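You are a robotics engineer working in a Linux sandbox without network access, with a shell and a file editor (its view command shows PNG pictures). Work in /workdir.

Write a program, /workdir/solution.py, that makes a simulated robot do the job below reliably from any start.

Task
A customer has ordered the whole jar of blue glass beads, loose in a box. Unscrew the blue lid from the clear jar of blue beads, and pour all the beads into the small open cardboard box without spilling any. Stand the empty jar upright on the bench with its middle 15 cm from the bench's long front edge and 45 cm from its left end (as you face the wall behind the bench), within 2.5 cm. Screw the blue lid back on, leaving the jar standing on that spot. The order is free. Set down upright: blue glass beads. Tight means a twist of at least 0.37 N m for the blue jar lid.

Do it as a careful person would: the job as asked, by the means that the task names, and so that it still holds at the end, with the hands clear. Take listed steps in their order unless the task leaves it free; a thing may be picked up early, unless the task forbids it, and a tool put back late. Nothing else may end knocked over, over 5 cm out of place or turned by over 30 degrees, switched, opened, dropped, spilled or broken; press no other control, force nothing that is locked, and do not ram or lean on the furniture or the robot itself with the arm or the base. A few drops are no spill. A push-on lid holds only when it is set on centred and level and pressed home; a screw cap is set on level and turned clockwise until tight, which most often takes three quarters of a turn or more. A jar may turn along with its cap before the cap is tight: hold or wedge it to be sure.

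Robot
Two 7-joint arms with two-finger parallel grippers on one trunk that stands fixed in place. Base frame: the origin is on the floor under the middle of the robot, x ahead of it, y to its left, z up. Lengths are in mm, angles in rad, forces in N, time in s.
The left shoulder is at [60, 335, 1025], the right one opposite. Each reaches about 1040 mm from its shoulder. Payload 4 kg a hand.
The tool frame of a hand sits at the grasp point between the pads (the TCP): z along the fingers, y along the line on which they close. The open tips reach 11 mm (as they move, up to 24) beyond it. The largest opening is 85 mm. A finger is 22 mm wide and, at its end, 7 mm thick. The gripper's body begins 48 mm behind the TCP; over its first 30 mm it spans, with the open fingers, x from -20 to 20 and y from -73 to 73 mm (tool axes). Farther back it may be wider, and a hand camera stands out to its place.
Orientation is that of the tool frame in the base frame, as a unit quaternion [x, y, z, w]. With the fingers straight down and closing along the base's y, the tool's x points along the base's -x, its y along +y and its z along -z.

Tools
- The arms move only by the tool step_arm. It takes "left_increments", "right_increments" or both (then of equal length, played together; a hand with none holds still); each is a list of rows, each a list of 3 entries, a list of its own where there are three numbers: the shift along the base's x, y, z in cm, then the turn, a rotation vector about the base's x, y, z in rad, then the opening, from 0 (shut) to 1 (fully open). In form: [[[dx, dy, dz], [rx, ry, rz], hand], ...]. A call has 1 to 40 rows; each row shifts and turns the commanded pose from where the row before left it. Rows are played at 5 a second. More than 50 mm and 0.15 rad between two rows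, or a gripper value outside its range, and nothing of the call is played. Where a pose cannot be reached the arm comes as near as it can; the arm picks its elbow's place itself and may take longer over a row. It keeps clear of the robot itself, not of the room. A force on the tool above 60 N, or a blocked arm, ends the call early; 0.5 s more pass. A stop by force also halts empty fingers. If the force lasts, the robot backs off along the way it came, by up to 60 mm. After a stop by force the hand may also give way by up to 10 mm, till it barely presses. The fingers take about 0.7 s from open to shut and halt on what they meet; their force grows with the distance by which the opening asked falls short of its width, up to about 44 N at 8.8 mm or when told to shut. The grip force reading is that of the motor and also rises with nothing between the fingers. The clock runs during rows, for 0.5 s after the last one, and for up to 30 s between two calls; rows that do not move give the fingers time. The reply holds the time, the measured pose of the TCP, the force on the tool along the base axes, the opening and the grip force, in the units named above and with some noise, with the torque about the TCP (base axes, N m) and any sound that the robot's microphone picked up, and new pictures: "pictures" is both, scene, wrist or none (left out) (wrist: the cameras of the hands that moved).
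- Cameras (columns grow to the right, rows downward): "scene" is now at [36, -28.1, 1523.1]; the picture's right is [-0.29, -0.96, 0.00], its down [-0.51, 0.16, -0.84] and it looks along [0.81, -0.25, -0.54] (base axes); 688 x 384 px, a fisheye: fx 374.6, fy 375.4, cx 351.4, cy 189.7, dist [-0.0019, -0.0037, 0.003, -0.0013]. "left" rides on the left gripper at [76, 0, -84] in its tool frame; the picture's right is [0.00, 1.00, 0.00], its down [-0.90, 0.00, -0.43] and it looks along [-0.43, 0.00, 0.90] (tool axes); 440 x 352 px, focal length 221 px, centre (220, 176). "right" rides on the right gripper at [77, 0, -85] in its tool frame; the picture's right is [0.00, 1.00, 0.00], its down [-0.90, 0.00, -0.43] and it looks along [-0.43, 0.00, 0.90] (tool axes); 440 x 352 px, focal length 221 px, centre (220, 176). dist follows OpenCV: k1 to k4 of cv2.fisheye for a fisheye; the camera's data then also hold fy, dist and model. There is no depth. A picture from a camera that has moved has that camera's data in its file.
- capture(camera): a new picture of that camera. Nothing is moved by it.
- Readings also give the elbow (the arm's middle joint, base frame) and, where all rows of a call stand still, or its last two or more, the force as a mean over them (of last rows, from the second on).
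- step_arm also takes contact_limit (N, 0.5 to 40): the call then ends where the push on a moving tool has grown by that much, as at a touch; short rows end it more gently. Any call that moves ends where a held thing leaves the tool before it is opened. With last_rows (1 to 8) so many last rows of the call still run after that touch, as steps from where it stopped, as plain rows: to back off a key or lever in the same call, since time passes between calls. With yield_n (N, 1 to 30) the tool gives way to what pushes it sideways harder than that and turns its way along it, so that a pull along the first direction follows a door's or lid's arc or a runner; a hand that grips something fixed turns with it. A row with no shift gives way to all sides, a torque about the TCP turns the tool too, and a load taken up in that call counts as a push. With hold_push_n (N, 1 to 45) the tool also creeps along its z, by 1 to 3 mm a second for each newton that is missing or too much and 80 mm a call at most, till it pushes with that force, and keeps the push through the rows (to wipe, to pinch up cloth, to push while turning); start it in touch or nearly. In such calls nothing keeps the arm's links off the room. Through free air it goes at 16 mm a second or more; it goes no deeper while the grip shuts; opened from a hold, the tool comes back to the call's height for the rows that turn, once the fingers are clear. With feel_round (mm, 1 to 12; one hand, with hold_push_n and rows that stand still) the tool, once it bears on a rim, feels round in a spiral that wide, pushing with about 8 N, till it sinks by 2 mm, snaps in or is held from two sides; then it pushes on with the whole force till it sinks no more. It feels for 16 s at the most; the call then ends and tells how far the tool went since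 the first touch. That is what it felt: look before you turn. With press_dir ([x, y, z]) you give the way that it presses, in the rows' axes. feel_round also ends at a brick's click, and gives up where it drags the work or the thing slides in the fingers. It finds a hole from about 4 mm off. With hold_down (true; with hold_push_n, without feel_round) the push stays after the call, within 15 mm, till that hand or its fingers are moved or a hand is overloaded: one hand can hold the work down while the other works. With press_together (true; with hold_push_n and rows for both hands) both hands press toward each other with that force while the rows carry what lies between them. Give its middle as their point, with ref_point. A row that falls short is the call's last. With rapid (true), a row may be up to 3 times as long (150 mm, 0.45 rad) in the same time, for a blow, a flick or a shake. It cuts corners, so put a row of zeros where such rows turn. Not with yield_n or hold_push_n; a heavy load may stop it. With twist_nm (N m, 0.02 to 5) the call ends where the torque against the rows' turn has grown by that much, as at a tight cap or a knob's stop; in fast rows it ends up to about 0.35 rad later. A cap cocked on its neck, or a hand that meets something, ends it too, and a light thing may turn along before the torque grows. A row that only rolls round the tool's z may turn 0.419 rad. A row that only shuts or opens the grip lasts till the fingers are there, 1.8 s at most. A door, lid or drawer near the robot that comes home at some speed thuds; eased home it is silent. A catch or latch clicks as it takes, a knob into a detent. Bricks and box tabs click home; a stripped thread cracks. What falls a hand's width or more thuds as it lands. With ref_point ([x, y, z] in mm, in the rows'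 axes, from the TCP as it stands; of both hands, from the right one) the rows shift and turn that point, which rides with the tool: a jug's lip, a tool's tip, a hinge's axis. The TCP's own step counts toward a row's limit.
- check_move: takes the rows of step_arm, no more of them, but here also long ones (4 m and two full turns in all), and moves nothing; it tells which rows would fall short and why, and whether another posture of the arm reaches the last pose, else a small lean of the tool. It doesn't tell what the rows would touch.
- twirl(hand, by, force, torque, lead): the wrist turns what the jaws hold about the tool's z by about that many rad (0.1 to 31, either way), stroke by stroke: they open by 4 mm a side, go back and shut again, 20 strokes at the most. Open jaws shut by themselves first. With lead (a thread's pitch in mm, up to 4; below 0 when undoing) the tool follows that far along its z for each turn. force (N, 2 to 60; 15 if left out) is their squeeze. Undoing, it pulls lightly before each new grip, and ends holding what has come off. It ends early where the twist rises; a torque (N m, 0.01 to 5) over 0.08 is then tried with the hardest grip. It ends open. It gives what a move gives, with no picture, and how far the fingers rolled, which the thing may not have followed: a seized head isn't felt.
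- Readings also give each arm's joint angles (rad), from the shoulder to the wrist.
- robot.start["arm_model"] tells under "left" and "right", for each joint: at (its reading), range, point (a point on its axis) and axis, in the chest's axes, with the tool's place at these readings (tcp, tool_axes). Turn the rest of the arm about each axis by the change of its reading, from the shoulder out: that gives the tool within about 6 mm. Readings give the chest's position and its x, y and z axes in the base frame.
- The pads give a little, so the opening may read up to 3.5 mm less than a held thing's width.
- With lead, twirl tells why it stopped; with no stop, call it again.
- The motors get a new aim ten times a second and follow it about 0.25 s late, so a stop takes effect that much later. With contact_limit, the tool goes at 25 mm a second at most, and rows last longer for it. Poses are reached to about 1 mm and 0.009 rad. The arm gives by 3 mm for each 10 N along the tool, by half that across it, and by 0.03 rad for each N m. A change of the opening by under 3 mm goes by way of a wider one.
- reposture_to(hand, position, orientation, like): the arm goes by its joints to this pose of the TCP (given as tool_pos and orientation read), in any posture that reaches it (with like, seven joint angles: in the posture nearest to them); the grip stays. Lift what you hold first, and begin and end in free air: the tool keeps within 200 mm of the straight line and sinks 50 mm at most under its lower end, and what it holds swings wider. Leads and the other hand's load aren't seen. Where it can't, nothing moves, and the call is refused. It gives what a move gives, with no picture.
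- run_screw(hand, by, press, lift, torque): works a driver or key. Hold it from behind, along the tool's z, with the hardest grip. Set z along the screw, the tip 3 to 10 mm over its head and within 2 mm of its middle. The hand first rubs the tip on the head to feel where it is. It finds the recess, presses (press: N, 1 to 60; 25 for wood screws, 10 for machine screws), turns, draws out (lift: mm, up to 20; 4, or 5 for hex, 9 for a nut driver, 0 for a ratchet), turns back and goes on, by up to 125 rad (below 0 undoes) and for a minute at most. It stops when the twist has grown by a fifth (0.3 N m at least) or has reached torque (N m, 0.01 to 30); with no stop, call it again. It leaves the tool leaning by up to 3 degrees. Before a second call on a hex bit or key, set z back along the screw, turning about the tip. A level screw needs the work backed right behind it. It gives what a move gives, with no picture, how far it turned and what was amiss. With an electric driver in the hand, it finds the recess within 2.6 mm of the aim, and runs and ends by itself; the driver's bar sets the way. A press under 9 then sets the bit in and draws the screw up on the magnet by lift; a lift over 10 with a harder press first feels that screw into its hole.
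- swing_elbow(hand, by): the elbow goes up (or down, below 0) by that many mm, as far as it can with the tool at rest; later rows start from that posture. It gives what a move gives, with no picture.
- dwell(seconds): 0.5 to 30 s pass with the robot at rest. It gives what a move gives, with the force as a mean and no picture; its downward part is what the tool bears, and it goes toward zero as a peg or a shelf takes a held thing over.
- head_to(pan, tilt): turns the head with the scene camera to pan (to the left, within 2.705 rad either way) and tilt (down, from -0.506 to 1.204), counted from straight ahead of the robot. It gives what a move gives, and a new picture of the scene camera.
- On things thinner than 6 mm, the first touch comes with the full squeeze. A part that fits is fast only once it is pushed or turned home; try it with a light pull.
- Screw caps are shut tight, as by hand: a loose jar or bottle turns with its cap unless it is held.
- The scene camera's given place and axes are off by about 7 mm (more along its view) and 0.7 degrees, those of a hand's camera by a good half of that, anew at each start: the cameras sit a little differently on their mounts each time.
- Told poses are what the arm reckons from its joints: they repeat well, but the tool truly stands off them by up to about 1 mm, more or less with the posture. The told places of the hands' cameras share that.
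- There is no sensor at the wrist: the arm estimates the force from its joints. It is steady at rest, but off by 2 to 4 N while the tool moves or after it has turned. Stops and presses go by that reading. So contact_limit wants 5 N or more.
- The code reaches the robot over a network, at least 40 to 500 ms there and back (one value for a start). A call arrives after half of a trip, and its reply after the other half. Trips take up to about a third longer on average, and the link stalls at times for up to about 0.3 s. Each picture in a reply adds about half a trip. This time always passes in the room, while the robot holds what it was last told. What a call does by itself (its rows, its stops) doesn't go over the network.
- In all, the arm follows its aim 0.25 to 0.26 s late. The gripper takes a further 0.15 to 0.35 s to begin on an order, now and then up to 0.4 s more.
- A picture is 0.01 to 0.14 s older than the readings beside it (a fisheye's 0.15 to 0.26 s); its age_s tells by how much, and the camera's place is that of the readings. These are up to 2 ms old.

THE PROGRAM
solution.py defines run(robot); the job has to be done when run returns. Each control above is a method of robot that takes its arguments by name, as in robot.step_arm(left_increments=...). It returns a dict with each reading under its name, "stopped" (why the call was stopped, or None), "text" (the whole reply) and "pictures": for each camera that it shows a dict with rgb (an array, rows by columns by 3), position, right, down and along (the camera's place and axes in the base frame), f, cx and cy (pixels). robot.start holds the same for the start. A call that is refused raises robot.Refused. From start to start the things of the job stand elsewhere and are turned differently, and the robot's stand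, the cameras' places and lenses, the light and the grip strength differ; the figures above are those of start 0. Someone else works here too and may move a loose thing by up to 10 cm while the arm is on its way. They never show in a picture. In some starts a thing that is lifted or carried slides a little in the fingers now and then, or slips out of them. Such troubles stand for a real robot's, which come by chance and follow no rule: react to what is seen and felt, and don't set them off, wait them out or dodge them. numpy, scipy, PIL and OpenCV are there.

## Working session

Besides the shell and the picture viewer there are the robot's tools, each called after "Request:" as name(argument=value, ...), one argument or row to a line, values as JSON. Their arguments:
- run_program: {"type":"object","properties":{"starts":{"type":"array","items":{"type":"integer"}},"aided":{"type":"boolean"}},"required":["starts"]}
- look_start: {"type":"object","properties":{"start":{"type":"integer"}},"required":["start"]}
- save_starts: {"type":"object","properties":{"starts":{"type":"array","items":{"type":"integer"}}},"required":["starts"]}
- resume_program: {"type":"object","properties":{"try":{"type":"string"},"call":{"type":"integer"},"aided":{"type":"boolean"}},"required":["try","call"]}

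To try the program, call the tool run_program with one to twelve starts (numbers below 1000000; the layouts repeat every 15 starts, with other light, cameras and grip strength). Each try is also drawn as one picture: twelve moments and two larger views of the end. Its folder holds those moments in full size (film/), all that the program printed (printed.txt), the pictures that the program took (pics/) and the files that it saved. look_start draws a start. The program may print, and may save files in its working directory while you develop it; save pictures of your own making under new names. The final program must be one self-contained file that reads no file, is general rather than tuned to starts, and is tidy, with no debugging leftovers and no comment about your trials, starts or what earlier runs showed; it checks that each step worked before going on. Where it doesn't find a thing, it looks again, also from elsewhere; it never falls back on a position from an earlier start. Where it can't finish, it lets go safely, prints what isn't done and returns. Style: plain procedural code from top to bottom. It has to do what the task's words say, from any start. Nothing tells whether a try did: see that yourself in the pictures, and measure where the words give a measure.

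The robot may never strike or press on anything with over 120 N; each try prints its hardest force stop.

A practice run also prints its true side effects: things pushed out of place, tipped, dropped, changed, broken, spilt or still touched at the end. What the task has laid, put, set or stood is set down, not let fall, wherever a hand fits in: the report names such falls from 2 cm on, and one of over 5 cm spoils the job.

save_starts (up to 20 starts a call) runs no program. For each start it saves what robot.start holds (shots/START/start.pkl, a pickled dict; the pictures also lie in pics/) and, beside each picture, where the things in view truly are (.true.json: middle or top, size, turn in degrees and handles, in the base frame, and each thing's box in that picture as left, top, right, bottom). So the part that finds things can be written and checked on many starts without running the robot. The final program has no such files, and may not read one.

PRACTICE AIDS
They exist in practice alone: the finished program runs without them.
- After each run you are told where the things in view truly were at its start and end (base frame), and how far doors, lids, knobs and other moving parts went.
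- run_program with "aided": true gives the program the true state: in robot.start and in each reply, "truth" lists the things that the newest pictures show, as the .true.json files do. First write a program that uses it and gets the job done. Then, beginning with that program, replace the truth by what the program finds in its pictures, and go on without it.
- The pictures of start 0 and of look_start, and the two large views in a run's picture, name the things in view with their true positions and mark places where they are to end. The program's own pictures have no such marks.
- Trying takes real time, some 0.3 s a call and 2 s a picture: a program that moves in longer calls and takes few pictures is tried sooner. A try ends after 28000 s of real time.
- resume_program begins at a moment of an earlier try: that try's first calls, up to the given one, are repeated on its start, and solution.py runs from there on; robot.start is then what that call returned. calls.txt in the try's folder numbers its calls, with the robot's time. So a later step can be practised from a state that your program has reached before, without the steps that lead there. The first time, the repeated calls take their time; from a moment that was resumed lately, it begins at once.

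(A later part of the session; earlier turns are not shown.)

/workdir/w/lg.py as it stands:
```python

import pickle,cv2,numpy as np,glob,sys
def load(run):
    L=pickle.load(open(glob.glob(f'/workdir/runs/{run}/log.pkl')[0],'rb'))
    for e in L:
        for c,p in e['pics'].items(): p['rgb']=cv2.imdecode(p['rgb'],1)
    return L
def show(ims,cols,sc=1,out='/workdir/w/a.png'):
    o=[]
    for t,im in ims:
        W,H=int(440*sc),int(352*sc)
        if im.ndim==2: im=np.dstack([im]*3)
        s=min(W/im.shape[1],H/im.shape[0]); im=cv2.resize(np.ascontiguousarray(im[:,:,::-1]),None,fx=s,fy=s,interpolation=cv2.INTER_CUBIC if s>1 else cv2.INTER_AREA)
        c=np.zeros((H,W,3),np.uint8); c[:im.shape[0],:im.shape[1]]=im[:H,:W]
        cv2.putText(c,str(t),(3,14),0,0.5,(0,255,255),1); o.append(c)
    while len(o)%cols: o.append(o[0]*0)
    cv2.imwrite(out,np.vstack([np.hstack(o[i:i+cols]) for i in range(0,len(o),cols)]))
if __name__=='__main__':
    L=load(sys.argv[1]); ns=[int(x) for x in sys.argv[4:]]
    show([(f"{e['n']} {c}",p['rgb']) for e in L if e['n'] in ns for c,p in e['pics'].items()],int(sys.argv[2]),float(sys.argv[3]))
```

```bash
cd /workdir; cat > w/a_head.py <<'E'
"""Empty the jar of blue beads into the cardboard box, close it again and stand it on its spot.

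Lengths are in mm and angles in rad, in the robot's base frame. The left hand fetches the jar to a work spot that
both arms reach, works the lid and finally takes the jar to its spot; the right hand holds the jar and pours.
"""
import re

import cv2
import numpy as np
from scipy.optimize import minimize
from scipy.spatial.transform import Rotation

UP = np.array([0.0, 0.0, 1.0])
BENCH = 760.0
SPOT_FROM_CORNER = np.array([150.0, -450.0])
BOX_HALF, BOX_HEIGHT = 46.5, 30.0
JAR_RADIUS, JAR_HEIGHT, NECK_RADIUS = 28.0, 93.0, 20.0

# The round blue parts: the lid on the jar, the ring that stays on the neck, and the lid alone.
CAP = {"radius": 23.25, "depth": 20.0, "hole": 0.0, "top": 96.4}
RING = {"radius": 23.4, "depth": 2.0, "hole": 20.6, "top": 79.0}
LID = {"radius": 23.25, "depth": 15.0, "hole": 0.0, "top": 15.0}

# Side grips on the jar: the tool's pitch and its height above the jar's foot.
CARRY_GRIP = (0.52, 45.0)
POUR_GRIP = (0.18, 44.0)
LEVEL_GRIP = (0.0, 56.5)

LID_GRIP = 7.0
LID_OPENING = 0.8
LID_HOVER = BENCH + 130.0
LID_TWIST = 0.7
CAMERA_OUT = 76.0

SHOULDER = {"left": np.array([60.0, 335.0]), "right": np.array([60.0, -335.0])}
READY = {"left": np.array([500.0, 370.0, 1060.0]), "right": np.array([500.0, -130.0, 1060.0])}
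READY_JOINTS = {"left": [0, 0.4, 0, 1.6, 0, 0.6, 0], "right": [0.5, 0.4, 0, 1.6, -0.5, 0.6, 0]}
READY_PITCH = 0.8
WORK_REACH = 757.0


# ---------------------------------------------------------------------------------------------------- geometry

def unit(vector):
    return vector / np.linalg.norm(vector, axis=-1, keepdims=True)


def apart(a, b):
    """The distance between two places, seen from above."""
    return float(np.hypot(a[0] - b[0], a[1] - b[1]))


def heading(yaw):
    return np.array([np.cos(yaw), np.sin(yaw), 0.0])


def bearing(hand, place):
    x, y = place[:2] - SHOULDER[hand]
    return np.arctan2(y, x)


def tool_frame(yaw, pitch, roll=0.0):
    """Tool axes with the fingers pointing along yaw and down by pitch; without roll the camera is on top."""
    z = np.cos(pitch) * heading(yaw) - np.sin(pitch) * UP
    y = heading(yaw - np.pi / 2)
    return np.c_[np.cross(y, z), y, z] @ Rotation.from_rotvec([0, 0, roll]).as_matrix()


def camera_axes(picture):
    return np.array([picture["right"], picture["down"], picture["along"]], float)


def project(picture, points):
    """Pixels of points in the base frame; NaN for those behind the camera."""
    p = (np.asarray(points, float) - picture["position"]) @ camera_axes(picture).T
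    flat = p[..., :2] / np.where(p[..., 2:] > 5, p[..., 2:], np.nan)
    if picture.get("model") == "fisheye":
        r = np.maximum(np.linalg.norm(flat, axis=-1, keepdims=True), 1e-9)
        a = np.arctan(r)
        flat = flat * a * (1 + sum(k * a ** (2 * i + 2) for i, k in enumerate(picture["dist"]))) / r
    return flat * [picture["f"], picture.get("fy", picture["f"])] + [picture["cx"] - 0.5, picture["cy"] - 0.5]


def sample(image, pixels):
    """Values of a float image at the pixels, NaN outside it."""
    grid = np.nan_to_num(pixels, nan=-9).astype(np.float32).reshape(-1, pixels.shape[-2], 2)
    parts = [cv2.remap(image, grid[i:i + 30000], None, cv2.INTER_LINEAR, borderValue=(np.nan,) * 4)
             for i in range(0, len(grid), 30000)]
    return np.concatenate(parts).reshape(pixels.shape[:-1] + image.shape[2:])


def level_grid(centre, height, yaw, xs, ys):
    """Points on a level plane around a centre; rows run along yaw and columns to the left of it."""
    return (np.r_[centre[:2], height] + xs[:, None, None] * heading(yaw)
            + ys[None, :, None] * heading(yaw + np.pi / 2))
E
cat > w/b_see.py <<'E'


# ---------------------------------------------------------------------------------------------------- pictures

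def smooth(picture, sigma=0.7):
    return cv2.GaussianBlur(picture["rgb"].astype(np.float32), (0, 0), sigma)


def blueness(picture):
    """1 where the picture has the strong blue of the lid and the beads, 0 elsewhere."""
    r, g, b = smooth(picture).transpose(2, 0, 1)
    return np.clip(((b - np.maximum(r, g)) / (b + 20) - 0.08) / 0.2, 0, 1)


def blue_tint(picture):
    r, g, b = smooth(picture, 1.0).transpose(2, 0, 1)
    return b - 0.3 * r - 0.7 * g


def own_hand(picture, holding=False):
    """The part of a hand camera's picture that its fingers, and a held jar, may cover."""
    mask = np.zeros(picture["rgb"].shape[:2], np.uint8)
    if picture.get("model") != "fisheye":
        finger = np.array([[0, 275], [80, 255], [112, 205], [160, 205], [160, 352], [0, 352]])
        cv2.fillPoly(mask, [finger, [440, 0] + finger * [-1, 1]], 1)
        if holding:
            cv2.fillPoly(mask, [np.array([[0, 275], [85, 240], [140, 190], [150, 105], [290, 105], [300, 190],
                                          [355, 240], [440, 275], [440, 352], [0, 352]])], 1)
    return mask > 0


def run_mean(values, shape, anchor, least):
    """Mean of the known values in a window at each cell; 0 where too few are known."""
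    known = np.isfinite(values).astype(np.float32)
    total, count = (cv2.boxFilter(v, -1, shape[::-1], anchor=anchor[::-1], normalize=False,
                                  borderType=cv2.BORDER_CONSTANT) for v in (np.nan_to_num(values), known))
    return np.where(count >= least, total / np.maximum(count, 1), 0)


def find_corner(picture):
    """The bench's front left corner and the yaw of its ends, from where its warm wood stops; or None."""
    r, g, b = smooth(picture).transpose(2, 0, 1)
    warm = np.where(own_hand(picture), np.nan, np.clip((r - b) / (r + 10), 0.1, 0.7)).astype(np.float32)
    xs, ys = np.arange(-150, 450, 2.0), np.arange(-500, 600, 2.0)
    best, found = 0.0, None
    for yaw in np.radians(np.arange(-8, 8.1, 0.5)):
        grid = level_grid(picture["position"], BENCH, yaw, xs, ys)
        view = sample(warm, project(picture, grid))
        front, sharp_front = (run_mean(np.roll(view, -n, 0) - np.roll(view, n, 0), (1, 190), (0, 189), 40)
                              for n in (3, 1))
        end, sharp_end = (run_mean(np.roll(view, n, 1) - np.roll(view, -n, 1), (90, 1), (0, 0), 30)
                          for n in (3, 1))
        score = np.minimum(front, end) + 0.25 * (front + end + sharp_front + sharp_end)
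        cell = np.unravel_index(np.argmax(score), score.shape)
        if score[cell] > best and min(front[cell], end[cell]) > 0.07:
            best, found = score[cell], (grid[cell][:2], yaw)
    return found


def match_box(picture, centre, reach, yaws, step, holding):
    """The best fit of the box's square rim near a point: its score, middle and yaw."""
    r, g, b = (smooth(picture, 0.6) + 8).transpose(2, 0, 1)
    brown = ((r > g) & (g > b) & (r > 1.25 * b)).astype(np.float32)
    layers = np.dstack([np.log(r + g + b), (r - b) / r, brown])
    layers[own_hand(picture, holding)] = np.nan
    half, length = int(round(BOX_HALF / step)), int(80 / step) // 2 * 2 + 1
    pixel = np.linalg.norm(np.r_[centre, BENCH + BOX_HEIGHT] - picture["position"]) / picture["f"]
    gap = int(round(max(3.5, 2.2 * pixel) / step))
    cells = int(reach / step) + half + gap
    span = step * np.arange(-cells, cells + 1)
    inner = (slice(half + gap, -half - gap),) * 2
    best = (0.0, centre, 0.0)
    for yaw in yaws:
        grid = level_grid(centre, BENCH + BOX_HEIGHT, yaw, span, span)
        light, warm, card = sample(layers, project(picture, grid)).transpose(2, 0, 1)
        rim = 0.0
        for axis, shape in enumerate(((1, length), (length, 1))):
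            before, after, tint, seen = (
                run_mean(values, shape, (shape[0] // 2, shape[1] // 2), 20 / step) for values in (
                    light - np.roll(light, gap, axis), light - np.roll(light, -gap, axis),
                    np.roll(warm, gap, axis) - np.roll(warm, -gap, axis), np.isfinite(light).astype(np.float32)))
            for sign, inside, outside in ((1, before, after), (-1, after, before)):
                edge = np.clip(inside, 0, 0.3) + 0.5 * np.clip(outside, -0.1, 0.3) + 0.5 * np.minimum(abs(tint), 0.12)
                rim = rim + np.roll(seen * np.sqrt(np.maximum(edge, 0)), -sign * half, axis) / 4
        level, square, share = (run_mean(values, (length - 4,) * 2, (length // 2 - 2,) * 2, 10)
                                for values in (warm, warm ** 2, card))
        plain = np.clip(1.6 - np.sqrt(np.maximum(square - level ** 2, 0)) / 0.06, 0, 1)
        score = (rim * plain * share)[inner]
        cell = np.unravel_index(np.argmax(score), score.shape)
        if score[cell] > best[0]:
            best = (score[cell], grid[inner][cell][:2], yaw)
    return best


def find_box(picture, centre, reach, holding=False):
    """The middle of the empty box within reach of a point, or None."""
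    _, middle, yaw = match_box(picture, centre, reach, np.radians(np.arange(0, 90, 4)), 2.0, holding)
    score, middle, _ = match_box(picture, middle, 6, yaw + np.radians(np.arange(-4, 5)), 0.775, holding)
    dbg("box", score, middle)
    return middle if score > (0.15 if holding else 0.38) else None


def contrast(picture, image, part, tops, axes, gap):
    """By how much the image is higher inside the outline of a round part than outside, for each of its poses."""
    tops, axes = tops[:, None], np.reshape(axes, (-1, 1, 3))
    across = unit(np.cross(axes, picture["right"]))
    angles = np.linspace(0, 2 * np.pi, 40, endpoint=False)[:, None]
    spokes = np.cos(angles) * across + np.sin(angles) * np.cross(axes, across)
    steps = []
    for radius, sign in ((part["radius"], 1), (part["hole"], -1)):
        if radius:
            upper, lower = (project(picture, tops - drop * axes + radius * spokes) for drop in (0, part["depth"]))
            out = unit(np.roll(upper, 1, 1) - np.roll(upper, -1, 1))[..., ::-1] * [1, -1]
            out *= sign * np.sign(np.sum(out * (upper - upper.mean(1, keepdims=True)), -1, keepdims=True))
            edge = np.where(np.sum((upper - lower) * out, -1, keepdims=True) > 0, upper, lower)
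            steps.append(sample(image, edge - gap * out) - sample(image, edge + gap * out))
    return np.nan_to_num(steps).mean((0, 2))


def fit_round(picture, part, top, axis, shifts, leans=()):
    """Fit a round blue part that may shift and lean as far as the given vectors: its top's middle and its axis."""
    free = np.array([np.r_[v, 0, 0, 0] for v in shifts] + [np.r_[0, 0, 0, 30 * v] for v in leans])
    reach = np.linalg.norm(free, axis=1)

    def poses(amounts):
        moved = np.atleast_2d(amounts) / reach @ free
        return top + moved[:, :3], unit(axis + moved[:, 3:] / 30)

    tint = blue_tint(picture)
    grid = np.stack(np.meshgrid(*(np.arange(-n, n + 1) * 1.5 for n in reach // 1.5)), -1).reshape(-1, len(reach))
    best = grid[np.argmax(contrast(picture, np.maximum(tint, 0), part, *poses(grid), 2.5))]
    for size in (1.5, 0.5):
        simplex = np.vstack([best, best + size * np.eye(len(best))])
        best = minimize(lambda x: -contrast(picture, tint, part, *poses(x), 1.2)[0], best, method="Nelder-Mead",
                        options={"initial_simplex": simplex, "xatol": 0.02, "fatol": 0.01}).x
    tops, axes = poses(best)
    dbg("fit", contrast(picture, blueness(picture), part, tops, axes, 2.5)[0], tops[0], axes[0] * 57.3)
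    if contrast(picture, blueness(picture), part, tops, axes, 2.5)[0] < 0.55:
        return None, None
    return tops[0], axes[0]


def find_round(picture, part, centre, reach):
    """The top's middle of a round blue part that stands on the bench within reach of a point, or None."""
    span = np.arange(-reach, reach + 1, 2.0)
    tops = level_grid(centre, BENCH + part["top"], 0.0, span, span).reshape(-1, 3)
    radius = (part["radius"] + part["hole"]) / 2
    probes = radius * np.array([heading(a) for a in np.arange(8) * np.pi / 4])
    strong = np.clip(blue_tint(picture), 0, 100)
    filled = np.nan_to_num(sample(strong, project(picture, tops[:, None] + probes))).mean(1)
    tops = tops[np.argsort(-filled)[:2500]]
    gap = 2.0 if part["hole"] else max(1.5, 3 * picture["f"] / np.linalg.norm(tops[0] - picture["position"]))
    top = tops[np.argmax(contrast(picture, strong, part, tops, UP, gap))]
    if picture.get("model") == "fisheye":
        return fit_round(picture, part, top, UP, 3 * np.eye(3)[:2])[0]
    right, down, along = camera_axes(picture)
    top, _ = fit_round(picture, part, top, UP, [5 * right, 5 * down, 21 * unit(top - picture["position"])])
    if top is None or abs(top[2] - BENCH - part["top"]) > 12 + 0.04 * np.linalg.norm(top - picture["position"]):
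        return None
    # A hand camera's place is least certain along its view, so that is where the known height corrects it.
    return top - along * (top[2] - BENCH - part["top"]) / along[2]


def beads_seen(picture, foot):
    """Whether beads lie on the jar's bottom, in a picture from straight above its mouth."""
    rim = np.array([foot + 25 * heading(a) + 4 * UP for a in np.arange(24) * np.pi / 12])
    bottom = np.zeros(picture["rgb"].shape[:2], np.uint8)
    cv2.fillPoly(bottom, [np.round(project(picture, rim)).astype(np.int32)], 1)
    dbg("beads", np.sum(blueness(picture)[bottom > 0] > 0.3))
    return np.sum(blueness(picture)[bottom > 0] > 0.3) > 4
E
cat > w/t3.py <<'E'
import sys,os,time; sys.path.insert(0,'/workdir/w')
from lg import *
for f in ('a_head','b_see'): exec(open(f'/workdir/w/{f}.py').read())
np.set_printoptions(precision=1,suppress=True,linewidth=200)
D=[]
def dbg(*a): D.append(a)
if __name__=='__main__':
  for r in sorted(glob.glob('/workdir/runs/009*')):
    L=load(os.path.basename(r)); t=L[-1]['truth']; B=np.array(t['gift box']['centre'][:2]); J=np.array(L[15]['truth']['blue bead jar']['centre'][:2])
    st=[e['truth']['bench front strip']['top'] for e in L if 'bench front strip' in e['truth']][0]; C=np.array([st[0]-130,st[1]+950])
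    o=r[-2:]; t0=time.time()
    for n in (3,7):
        c=find_corner(L[n]['pics']['left']); o+=f' C{c[0]-C}{np.degrees(c[1]):.1f}' if c else ' Cnone'
    x=find_box(L[4]['pics']['right'],np.array([C[0]+150,-130]),400); o+=f' B{x-B}'
    for n,c,re in ((3,'left',350),(4,'right',350),(5,'scene',350),(11,'right',130),(13,'right',130),(15,'right',130)):
        x=find_round(L[n]['pics'][c],CAP,J+[20,-15],re); o+=f' | {D[-1][1]:.2f} {x[:2]-J}' if x is not None else f' | {D[-1][1]:.2f} none'
    print(o,round(time.time()-t0,1))
E
cd w; python3 t3.py
```

```text
15 C[-9.3  6.6]-0.5 C[-5.   3.3]0.5 B[-5.4 -3.9] | 0.83 [ 2.9 -3.8] | 1.00 [-3.6 -3.7] | 1.00 [ 0.7 -0.8] | 0.92 [-3.6 -4.8] | 0.93 [-3.4 -4.5] | 0.90 [-2.5 -3.7] 4.4
17 C[-15.   -7.3]2.5 C[ 0.1 -4.4]0.5 B[-1.4 -4.6] | 0.98 [  6.8 -12.4] | 1.00 [ 1.2 -6.2] | 1.00 [12.2  8.2] | 1.00 [ 0.4 -4.9] | 1.00 [-0.1 -4.4] | 0.98 [-0.1 -4. ] 4.1
18 C[-5.4 -1.6]2.0 C[ 3.1 -0.1]0.5 B[-0.9  1.5] | 0.65 [ 12.2 -19. ] | 0.97 [-0.6  0.5] | 1.00 [ 1.6 -4.4] | 0.97 [ 0.6 -0.6] | 0.95 [ 0.7 -0.4] | 0.92 [1.3 0.1] 4.0
20 C[-6.5 -4.6]0.0 C[-4.9 -5. ]1.5 B[-0.9 -2.8] | 0.98 [ 5.4 -6.4] | 1.00 [-0.3 -4.5] | 1.00 [19.7  9.7] | 0.87 [ 2.4 -1.3] | 0.90 [ 2.9 -0.4] | 0.88 [ 2.8 -0.1] 4.0
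21 C[-2.4  8.8]-0.5 C[-2.8  1.1]1.5 B[-3.4  5. ] | 0.93 [ 2.9 -1.2] | 1.00 [2.  4.2] | 1.00 [13.4  1.8] | 1.00 [-0.5 -2.3] | 1.00 [ 0.1 -2.1] | 0.99 [ 0.4 -2.3] 3.4
22 C[-13.4  -2.9]0.0 C[-3.6 -3. ]1.0 B[-3.2  2. ] | 0.92 [ 7.1 -6.6] | 0.99 [ 1.6 10.4] | 1.00 [19.4 17.4] | 0.89 [-4.  0.] | 0.88 [-3.9  0.9] | 0.85 [-3.9  0.9] 3.5
23 C[-7.8  8.7]-0.5 C[-6.3  3.4]1.0 B[1.8 1.6] | 0.97 [ 0.1 -3.8] | 0.85 [-1.7 -0. ] | 0.96 [20.3 -0.4] | 0.87 [-0.5 -0.5] | 0.86 [-0.5 -1. ] | 0.84 [-0.2 -0.8] 3.8
24 C[-6.  -2.6]1.0 C[ 0.3 -1.1]0.0 B[-0.8 -4.2] | 1.00 [-1.7 -6. ] | 0.89 [-0.3 -3.8] | 0.97 [22.6  6.1] | 0.85 [ 1.3 -5. ] | 0.86 [ 1.1 -4.8] | 0.89 [ 0.9 -4.8] 3.9
26 C[-3.3  4.1]0.0 C[-3.1  0.1]1.0 B[1.4 1.8] | 0.92 [ 3.5 -2.5] | 0.95 [4.1 8.5] | 1.00 [3.  1.5] | 0.86 [0.2 3.5] | 0.84 [0.2 3.4] | 0.91 [0.1 3.4] 3.7
27 C[-12.7  -0.3]0.0 C[-2.9  0. ]0.0 B[4.5 0.4] | 0.99 [  7.6 -13.5] | 1.00 [8.  1.2] | 1.00 [-12.    7.5] | 0.95 [3.9 3.5] | 0.96 [3.2 4.1] | 0.91 [3.4 4.5] 3.7
28 C[-6.6 -1.6]0.0 C[ 0.1 -2.4]0.5 B[2.5 0.5] | 0.70 [ 1.  -4.6] | 0.85 [ 2.5 -0.1] | 0.94 [-11.4  10.4] | 0.87 [2.  2.7] | 0.89 [1.9 2.3] | 0.86 [2.2 2.8] 3.9
29 C[-9.2 -1.8]0.0 C[ 1.  -1.2]0.5 B[2.9 3.2] | 0.88 [  6.4 -10.2] | 1.00 [2.9 3.2] | 1.00 [21.  -3.3] | 0.90 [0.7 3. ] | 0.91 [0.3 2.2] | 0.84 [0.3 2. ] 3.9
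```

```bash
cd /workdir/w; cat > t4.py <<'E'
from t3 import *
import itertools
pic0=dict(rgb=np.zeros((352,440,3),np.uint8))
mask=cv2.dilate(own_hand(pic0,True).astype(np.uint8),np.ones((11,11),np.uint8)); mask[:12]=1; mask[:,:12]=1; mask[:,-12:]=1
def cam(P,R): return dict(position=P+R@[77,0,-85],right=R@[0,1,0],down=R@[-.9,0,-.43],along=R@[-.43,0,.9],f=221,cx=220,cy=176)
pts=np.array([r*heading(a) for a in np.arange(24)*np.pi/12 for r in (50,64)])+790*UP
res=[]
for pitch,roll,side,back,z in itertools.product((0.2,0.3,0.42,0.55,0.7),(0,0.3,0.5,0.7,0.9),(60,90,120,150,180),(0,20,40,60),(850,870,890,910)):
    R=tool_frame(0,pitch,roll); px=project(cam(np.array([-back,side,z]),R),pts)
    v=np.nan_to_num(sample(1-mask.astype(np.float32),px[None])).mean()
    res.append((round(v,2),pitch,roll,side,back,z))
for z in (850,870,890,910):
  for b in (20,40,60): print(sorted([r for r in res if r[5]==z and r[4]==b],reverse=True)[:3])
E
python3 t4.py
```

```text
[(np.float32(0.54), 0.55, 0.7, 120, 20, 850), (np.float32(0.51), 0.55, 0.9, 120, 20, 850), (np.float32(0.5), 0.7, 0.7, 120, 20, 850)]
[(np.float32(0.58), 0.7, 0.9, 90, 40, 850), (np.float32(0.56), 0.42, 0.7, 120, 40, 850), (np.float32(0.55), 0.7, 0.7, 120, 40, 850)]
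[(np.float32(0.67), 0.7, 0.7, 90, 60, 850), (np.float32(0.65), 0.55, 0.9, 90, 60, 850), (np.float32(0.62), 0.42, 0.9, 90, 60, 850)]
[(np.float32(0.58), 0.7, 0.7, 120, 20, 870), (np.float32(0.54), 0.55, 0.9, 120, 20, 870), (np.float32(0.54), 0.55, 0.7, 120, 20, 870)]
[(np.float32(0.61), 0.7, 0.9, 90, 40, 870), (np.float32(0.58), 0.7, 0.7, 120, 40, 870), (np.float32(0.58), 0.55, 0.7, 120, 40, 870)]
[(np.float32(0.75), 0.7, 0.9, 90, 60, 870), (np.float32(0.69), 0.7, 0.7, 90, 60, 870), (np.float32(0.67), 0.55, 0.9, 90, 60, 870)]
[(np.float32(0.6), 0.7, 0.9, 120, 20, 890), (np.float32(0.58), 0.7, 0.7, 120, 20, 890), (np.float32(0.54), 0.55, 0.9, 120, 20, 890)]
[(np.float32(0.65), 0.7, 0.7, 120, 40, 890), (np.float32(0.65), 0.55, 0.7, 120, 40, 890), (np.float32(0.62), 0.55, 0.9, 120, 40, 890)]
[(np.float32(0.71), 0.7, 0.9, 90, 60, 890), (np.float32(0.69), 0.7, 0.5, 120, 60, 890), (np.float32(0.69), 0.7, 0.3, 150, 60, 890)]
[(np.float32(0.62), 0.7, 0.9, 120, 20, 910), (np.float32(0.62), 0.7, 0.7, 120, 20, 910), (np.float32(0.55), 0.55, 0.7, 120, 20, 910)]
[(np.float32(0.67), 0.7, 0.9, 120, 40, 910), (np.float32(0.66), 0.7, 0.7, 120, 40, 910), (np.float32(0.63), 0.7, 0.9, 90, 40, 910)]
[(np.float32(0.77), 0.7, 0.7, 120, 60, 910), (np.float32(0.75), 0.7, 0.9, 120, 60, 910), (np.float32(0.73), 0.7, 0.3, 150, 60, 910)]
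```

```bash
cd /workdir; python3 - <<'E'
import sys; sys.path.insert(0,'w')
from lg import *
for run in ('008_start1','008_start4'):
  L=load(run)
  for e in L:
    if e['name']=='twirl' or e['n'] in (93,94,51,53):
        r=e['r']; print(e['n'],e['name'],[k for k in r if not k.startswith(('left','right','chest'))],r['stopped'],r['left_tool_pos'],r['left_ft_force'],r['left_moment'],r['left_grip_width'],r['right_grip_width'],r['right_moment'],[l for l in r['text'].split('\n') if not l.startswith(('t:','chest','head','left','right'))], {k:(v['centre'],v['yaw'],v['tilt']) for k,v in e['truth'].items() if 'jar' in k})
E
cat runs/008_start4/printed.txt | tail -5 | cut -c1-600
```

```text
39 twirl ['stopped', 'text', 't', 'head pan, tilt', 'fingers rolled', 'strokes'] it has come off its thread and is still held [749.9, 290.9, 872.2] [-2.5, 1.7, -2.6] [0.26, 0.05, 0.1] 47.2 55.2 [-0.15, 0.15, -0.31] ['fingers rolled: -6.65', 'strokes: 4', 'stopped: it has come off its thread and is still held'] {'blue bead jar': ([750.0, 291.0, 807.0], 17.0, 0), 'blue jar lid': ([750.0, 291.0, 858.0], 39.0, 0)}
51 step_arm ['stopped', 'text', 't', 'head pan, tilt'] None [749.9, 419.9, 795.7] [-0.8, 0.6, 1.4] [0.07, 0.09, -0.13] 47.2 55.2 [0.06, 0.01, -0.2] [] {'blue bead jar': ([750.0, 291.0, 821.0], 17.0, 0), 'blue jar lid': ([749.0, 420.0, 782.0], -116.0, 0)}
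53 step_arm ['stopped', 'text', 't', 'head pan, tilt'] None [749.9, 419.8, 795.7] [-1.5, 1.3, 0.6] [-0.06, -0.03, -0.12] 47.2 55.2 [0.06, -0.17, -0.17] [] {'blue bead jar': ([754.0, 53.0, 847.0], 4.0, 12), 'blue jar lid': ([749.0, 419.0, 782.0], -116.0, 0)}
93 step_arm ['stopped', 'text', 't', 'head pan, tilt'] None [750.8, 290.4, 873.2] [2.6, -0.2, -2.3] [-0.17, 0.3, 0.14] 47.2 54.8 [-0.25, 0.47, 0.03] [] {'blue bead jar': ([751.0, 291.0, 806.0], 21.0, 0), 'blue jar lid': ([750.0, 290.0, 863.0], -116.0, 0)}
94 step_arm ['stopped', 'text', 't', 'head pan, tilt'] None [751.1, 290.8, 861.9] [1.3, -0.5, 4.6] [0.11, 0.04, -0.04] 47.2 54.8 [0.0, 0.35, 0.22] [] {'blue bead jar': ([751.0, 291.0, 806.0], 21.0, 0), 'blue jar lid': ([751.0, 291.0, 852.0], -116.0, 0)}
96 twirl ['stopped', 'text', 't', 'head pan, tilt', 'fingers rolled', 'strokes'] the twist at the wrist rose to the torque asked for [750.7, 290.1, 859.7] [1.3, 0.1, -1.3] [0.11, -0.06, 0.11] 69.6 55.2 [-0.11, 0.44, -0.23] ['fingers rolled: 4.538', 'strokes: 4', 'stopped: the twist at the wrist rose to the torque asked for'] {'blue bead jar': ([751.0, 290.0, 807.0], 19.0, 0), 'blue jar lid': ([751.0, 290.0, 849.0], -28.0, 0)}
39 twirl ['stopped', 'text', 't', 'head pan, tilt', 'fingers rolled', 'strokes'] it has come off its thread and is still held [758.1, 290.3, 873.0] [-4.8, 0.2, -2.4] [-0.29, -0.63, 0.05] 47.1 54.7 [-0.29, 0.09, 0.15] ['fingers rolled: -6.65', 'strokes: 4', 'stopped: it has come off its thread and is still held'] {'blue bead jar': ([758.0, 290.0, 807.0], -145.0, 0), 'blue jar lid': ([759.0, 290.0, 857.0], -121.0, 0)}
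51 step_arm ['stopped', 'text', 't', 'head pan, tilt'] None [756.1, 420.1, 796.0] [-1.5, 1.7, -0.2] [-0.27, -0.21, -0.03] 46.7 50.4 [-0.13, 0.05, 0.39] [] {'blue bead jar': ([758.0, 290.0, 806.0], -152.0, 0), 'blue jar lid': ([756.0, 420.0, 780.0], 82.0, 0)}
53 step_arm ['stopped', 'text', 't', 'head pan, tilt'] None [756.3, 419.9, 795.9] [-2.1, 0.8, -0.9] [-0.2, -0.23, -0.05] 46.7 40.0 [0.01, -0.18, 0.21] [] {'blue bead jar': ([735.0, 169.0, 813.0], -158.0, 3), 'blue jar lid': ([757.0, 420.0, 780.0], 82.0, 0)}
93 step_arm ['stopped', 'text', 't', 'head pan, tilt'] None [765.8, 294.7, 873.9] [-0.4, 1.2, 1.4] [-0.27, -0.04, -0.06] 46.7 54.1 [-0.02, 0.02, 0.13] [] {'blue bead jar': ([766.0, 295.0, 807.0], -153.0, 0), 'blue jar lid': ([766.0, 295.0, 858.0], 82.0, 0)}
94 step_arm ['stopped', 'text', 't', 'head pan, tilt'] None [766.0, 295.0, 867.4] [-1.0, -0.1, 7.2] [0.02, 0.32, -0.05] 46.7 54.1 [0.18, -0.05, 0.01] [] {'blue bead jar': ([766.0, 295.0, 806.0], -153.0, 0), 'blue jar lid': ([766.0, 295.0, 852.0], 82.0, 0)}
96 twirl ['stopped', 'text', 't', 'head pan, tilt', 'fingers rolled', 'strokes'] the twist at the wrist rose to the torque asked for [765.3, 294.7, 865.5] [-1.7, 0.7, -1.0] [-0.08, -0.14, -0.02] 69.7 54.5 [-0.07, -0.18, -0.02] ['fingers rolled: 4.363', 'strokes: 4', 'stopped: the twist at the wrist rose to the torque asked for'] {'blue bead jar': ([765.0, 295.0, 807.0], -156.0, 0), 'blue jar lid': ([765.0, 295.0, 849.0], 168.0, 0)}
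#119 229.5 step_arm glide  | r [540.6, -131.0, 1048.5] F[1.3, 1.9, -0.8] w85.1/0.1 J[859, 153, 806]/-166/0 L[859, 153, 849]/158/0 B[797, 3, 775]/-78/0
#120 231.7 step_arm glide  | l [539.8, 370.5, 1050.3] F[1.6, -1.9, -0.3] w67.6/0.0 J[859, 153, 806]/-166/0 L[859, 153, 849]/158/0 B[797, 3, 775]/-78/0
#121 None capture look camera=left J[859, 153, 806]/-166/0 L[859, 153, 849]/158/0 B[797, 3, 775]/-78/0
#122 None capture look camera=right J[859, 153, 806]/-166/0 L[859, 153, 849]/158/0 B[797, 3, 775]/-78/0
#123 None capture look camera=scene J[859, 153, 806]/-166/0 L[859, 153, 849]/158/0 B[797, 3, 775]/-78/0
```

```bash
cd /workdir/w; cat > t5.py <<'E'
from t3 import *
for run in ('008_start1','008_start4'):
  L=load(run); last=None
  for e in L:
    if 'left_tool_pos' in e['r']: last=e['r']
    if 'left' in e['pics'] and 39<e['n']<96:
        P=np.array(last['left_tool_pos']); R=Rotation.from_quat(last['left_orientation']).as_matrix()
        t,a=fit_round(e['pics']['left'],LID,P+7*R[:,2],-R[:,2],[9*R[:,0],6*R[:,1],12*R[:,2]],[0.15*R[:,0]])
        tl=e['truth'].get('blue jar lid',{})
        print(e['n'],round(D[-1][1],2),(t-P)@R,a@R*57,(np.array(tl['centre'])-P)@R,tl['tilt'])
  for e in L[39:95]:
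    if 'left_tool_pos' in e['r'] and 'blue jar lid' in e['truth']: print(e['n'],round(e['r']['left_tool_pos'][2]-e['truth']['blue jar lid']['centre'][2]),end='; ')
  print()
  for e in L[14:116]:
    if 'right_tool_pos' in e['r'] and 'blue bead jar' in e['truth']: print(e['n'],((np.array(e['truth']['blue bead jar']['centre'])-e['r']['right_tool_pos'])@Rotation.from_quat(e['r']['right_orientation']).as_matrix())[[0,2]].round(),end='; ')
  print()
E
python3 t5.py
```

```text
40 0.64 [ 0.3 -4.1  8.3] [ -0.8  -0.  -57. ] [-0.1  0.1 14.2] 0
43 0.81 [ 1.1 -4.1  7.5] [ -2.9  -0.  -56.9] [-0.  -0.8 13.9] 0
46 0.86 [-0.4 -4.5  7.9] [ -0.8  -0.  -57. ] [-1.1  0.  13.9] 0
49 0.96 [-0.2 -4.   8.2] [  1.3   0.  -57. ] [-0.9  0.  13.6] 0
85 0.96 [-0.2 -4.1  7.9] [  0.3   0.  -57. ] [-0.9  0.8 13.8] 0
88 0.85 [-0.3 -4.3  4.3] [  1.2  -0.  -57. ] [-0.7  0.3 10.3] 0
91 0.86 [-0.1 -4.4  3.5] [ -0.8  -0.  -57. ] [-0.4  0.  10.4] 0
39 14; 42 14; 45 14; 47 14; 48 15; 51 14; 53 14; 56 14; 58 14; 60 14; 62 14; 64 14; 66 14; 68 14; 70 14; 72 14; 74 14; 76 14; 78 14; 80 14; 82 14; 83 14; 86 10; 87 10; 90 10; 93 10; 94 10; 
14 [-6.  4.]; 16 [-6.  3.]; 18 [-6.  4.]; 20 [-5.  3.]; 21 [-5.  3.]; 23 [-12.  -0.]; 25 [-11.   0.]; 27 [-10.   0.]; 29 [-11.   0.]; 30 [-11.   0.]; 32 [-11.   0.]; 34 [-11.   0.]; 36 [-11.   0.]; 39 [-10.   0.]; 42 [-10.   0.]; 45 [-10.   0.]; 47 [-10.   1.]; 48 [-10.   0.]; 51 [-10.   0.]; 53 [-10.   0.]; 56 [-10.   0.]; 58 [-11.   1.]; 60 [-11.  -0.]; 62 [-11.   1.]; 64 [-11.   1.]; 66 [-11.   1.]; 68 [-12.   0.]; 70 [-11.   1.]; 72 [-11.   0.]; 74 [-10.   1.]; 76 [-11.  -0.]; 78 [-10.  -1.]; 80 [-10.  -0.]; 82 [-12.  -0.]; 83 [-12.   1.]; 86 [-12.   1.]; 87 [-12.   1.]; 90 [-12.   1.]; 93 [-12.   1.]; 94 [-12.   1.]; 96 [-11.   0.]; 99 [-11.   0.]; 102 [-11.   0.]; 103 [-11.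   0.]; 105 [-12.   0.]; 107 [-7.  4.]; 109 [-7.  4.]; 110 [-7.  3.]; 112 [-6.  3.]; 114 [-6.  3.]; 115 [-6.  3.]; 
40 0.68 [ 7.5  3.2 -4.6] [ 10.7   0.  -56. ] [-1.  0. 16.] 0
43 0.76 [-1.9  3.5 -0.3] [  0.5   0.  -57. ] [-0.  -0.1 15.2] 0
46 0.82 [-1.6  4.4 -0.4] [  0.4   0.  -57. ] [-0.4  0.1 15.6] 0
49 0.92 [-1.2  4.3 -0. ] [  1.1   0.  -57. ] [-0.2  0.4 15.8] 0
85 0.91 [-1.4  4.4 -0.3] [  0.8   0.  -57. ] [ 0.3  0.1 15.8] 0
88 0.83 [-1.2  4.2 -0.8] [  0.1   0.  -57. ] [ 0.3 -0.  15.3] 0
91 0.81 [-1.7  4.7 -0.3] [  0.1   0.  -57. ] [-0.8 -0.  15.8] 0
39 16; 42 15; 45 16; 47 15; 48 16; 51 16; 53 16; 56 16; 58 16; 60 16; 62 16; 64 16; 66 16; 68 16; 70 16; 72 16; 74 16; 76 15; 78 16; 80 16; 82 16; 83 16; 86 16; 87 15; 90 16; 93 16; 94 15; 
14 [-6.  4.]; 16 [-6.  4.]; 18 [-6.  4.]; 20 [-5.  4.]; 21 [-5.  4.]; 23 [-11.   2.]; 25 [-10.   2.]; 27 [-10.   2.]; 29 [-10.   2.]; 30 [-10.   2.]; 32 [-10.   2.]; 34 [-10.   2.]; 36 [-10.   2.]; 39 [-10.   1.]; 42 [-10.   1.]; 45 [-10.   1.]; 47 [-10.   1.]; 48 [-10.   1.]; 51 [-30.   1.]; 53 [-43.   6.]; 56 [-43.   7.]; 58 [-43.   7.]; 60 [-43.   7.]; 62 [-42.   6.]; 64 [-42.   7.]; 66 [-42.   7.]; 68 [-42.   6.]; 70 [-43.   7.]; 72 [-43.   6.]; 74 [-43.   7.]; 76 [-43.   4.]; 78 [-44.   2.]; 80 [-44.   3.]; 82 [-10.   9.]; 83 [-9. 10.]; 86 [-9. 10.]; 87 [-9. 10.]; 90 [-9. 10.]; 93 [-9. 10.]; 94 [-10.   9.]; 96 [-9.  9.]; 99 [-9.  9.]; 102 [-9.  9.]; 103 [-9.  9.]; 105 [-10.   9.]; 107 [-1. 11.]; 109 [-2. 11.]; 110 [-1. 11.]; 112 [-2. 11.]; 114 [-2. 10.]; 115 [-1. 10.]; 
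```

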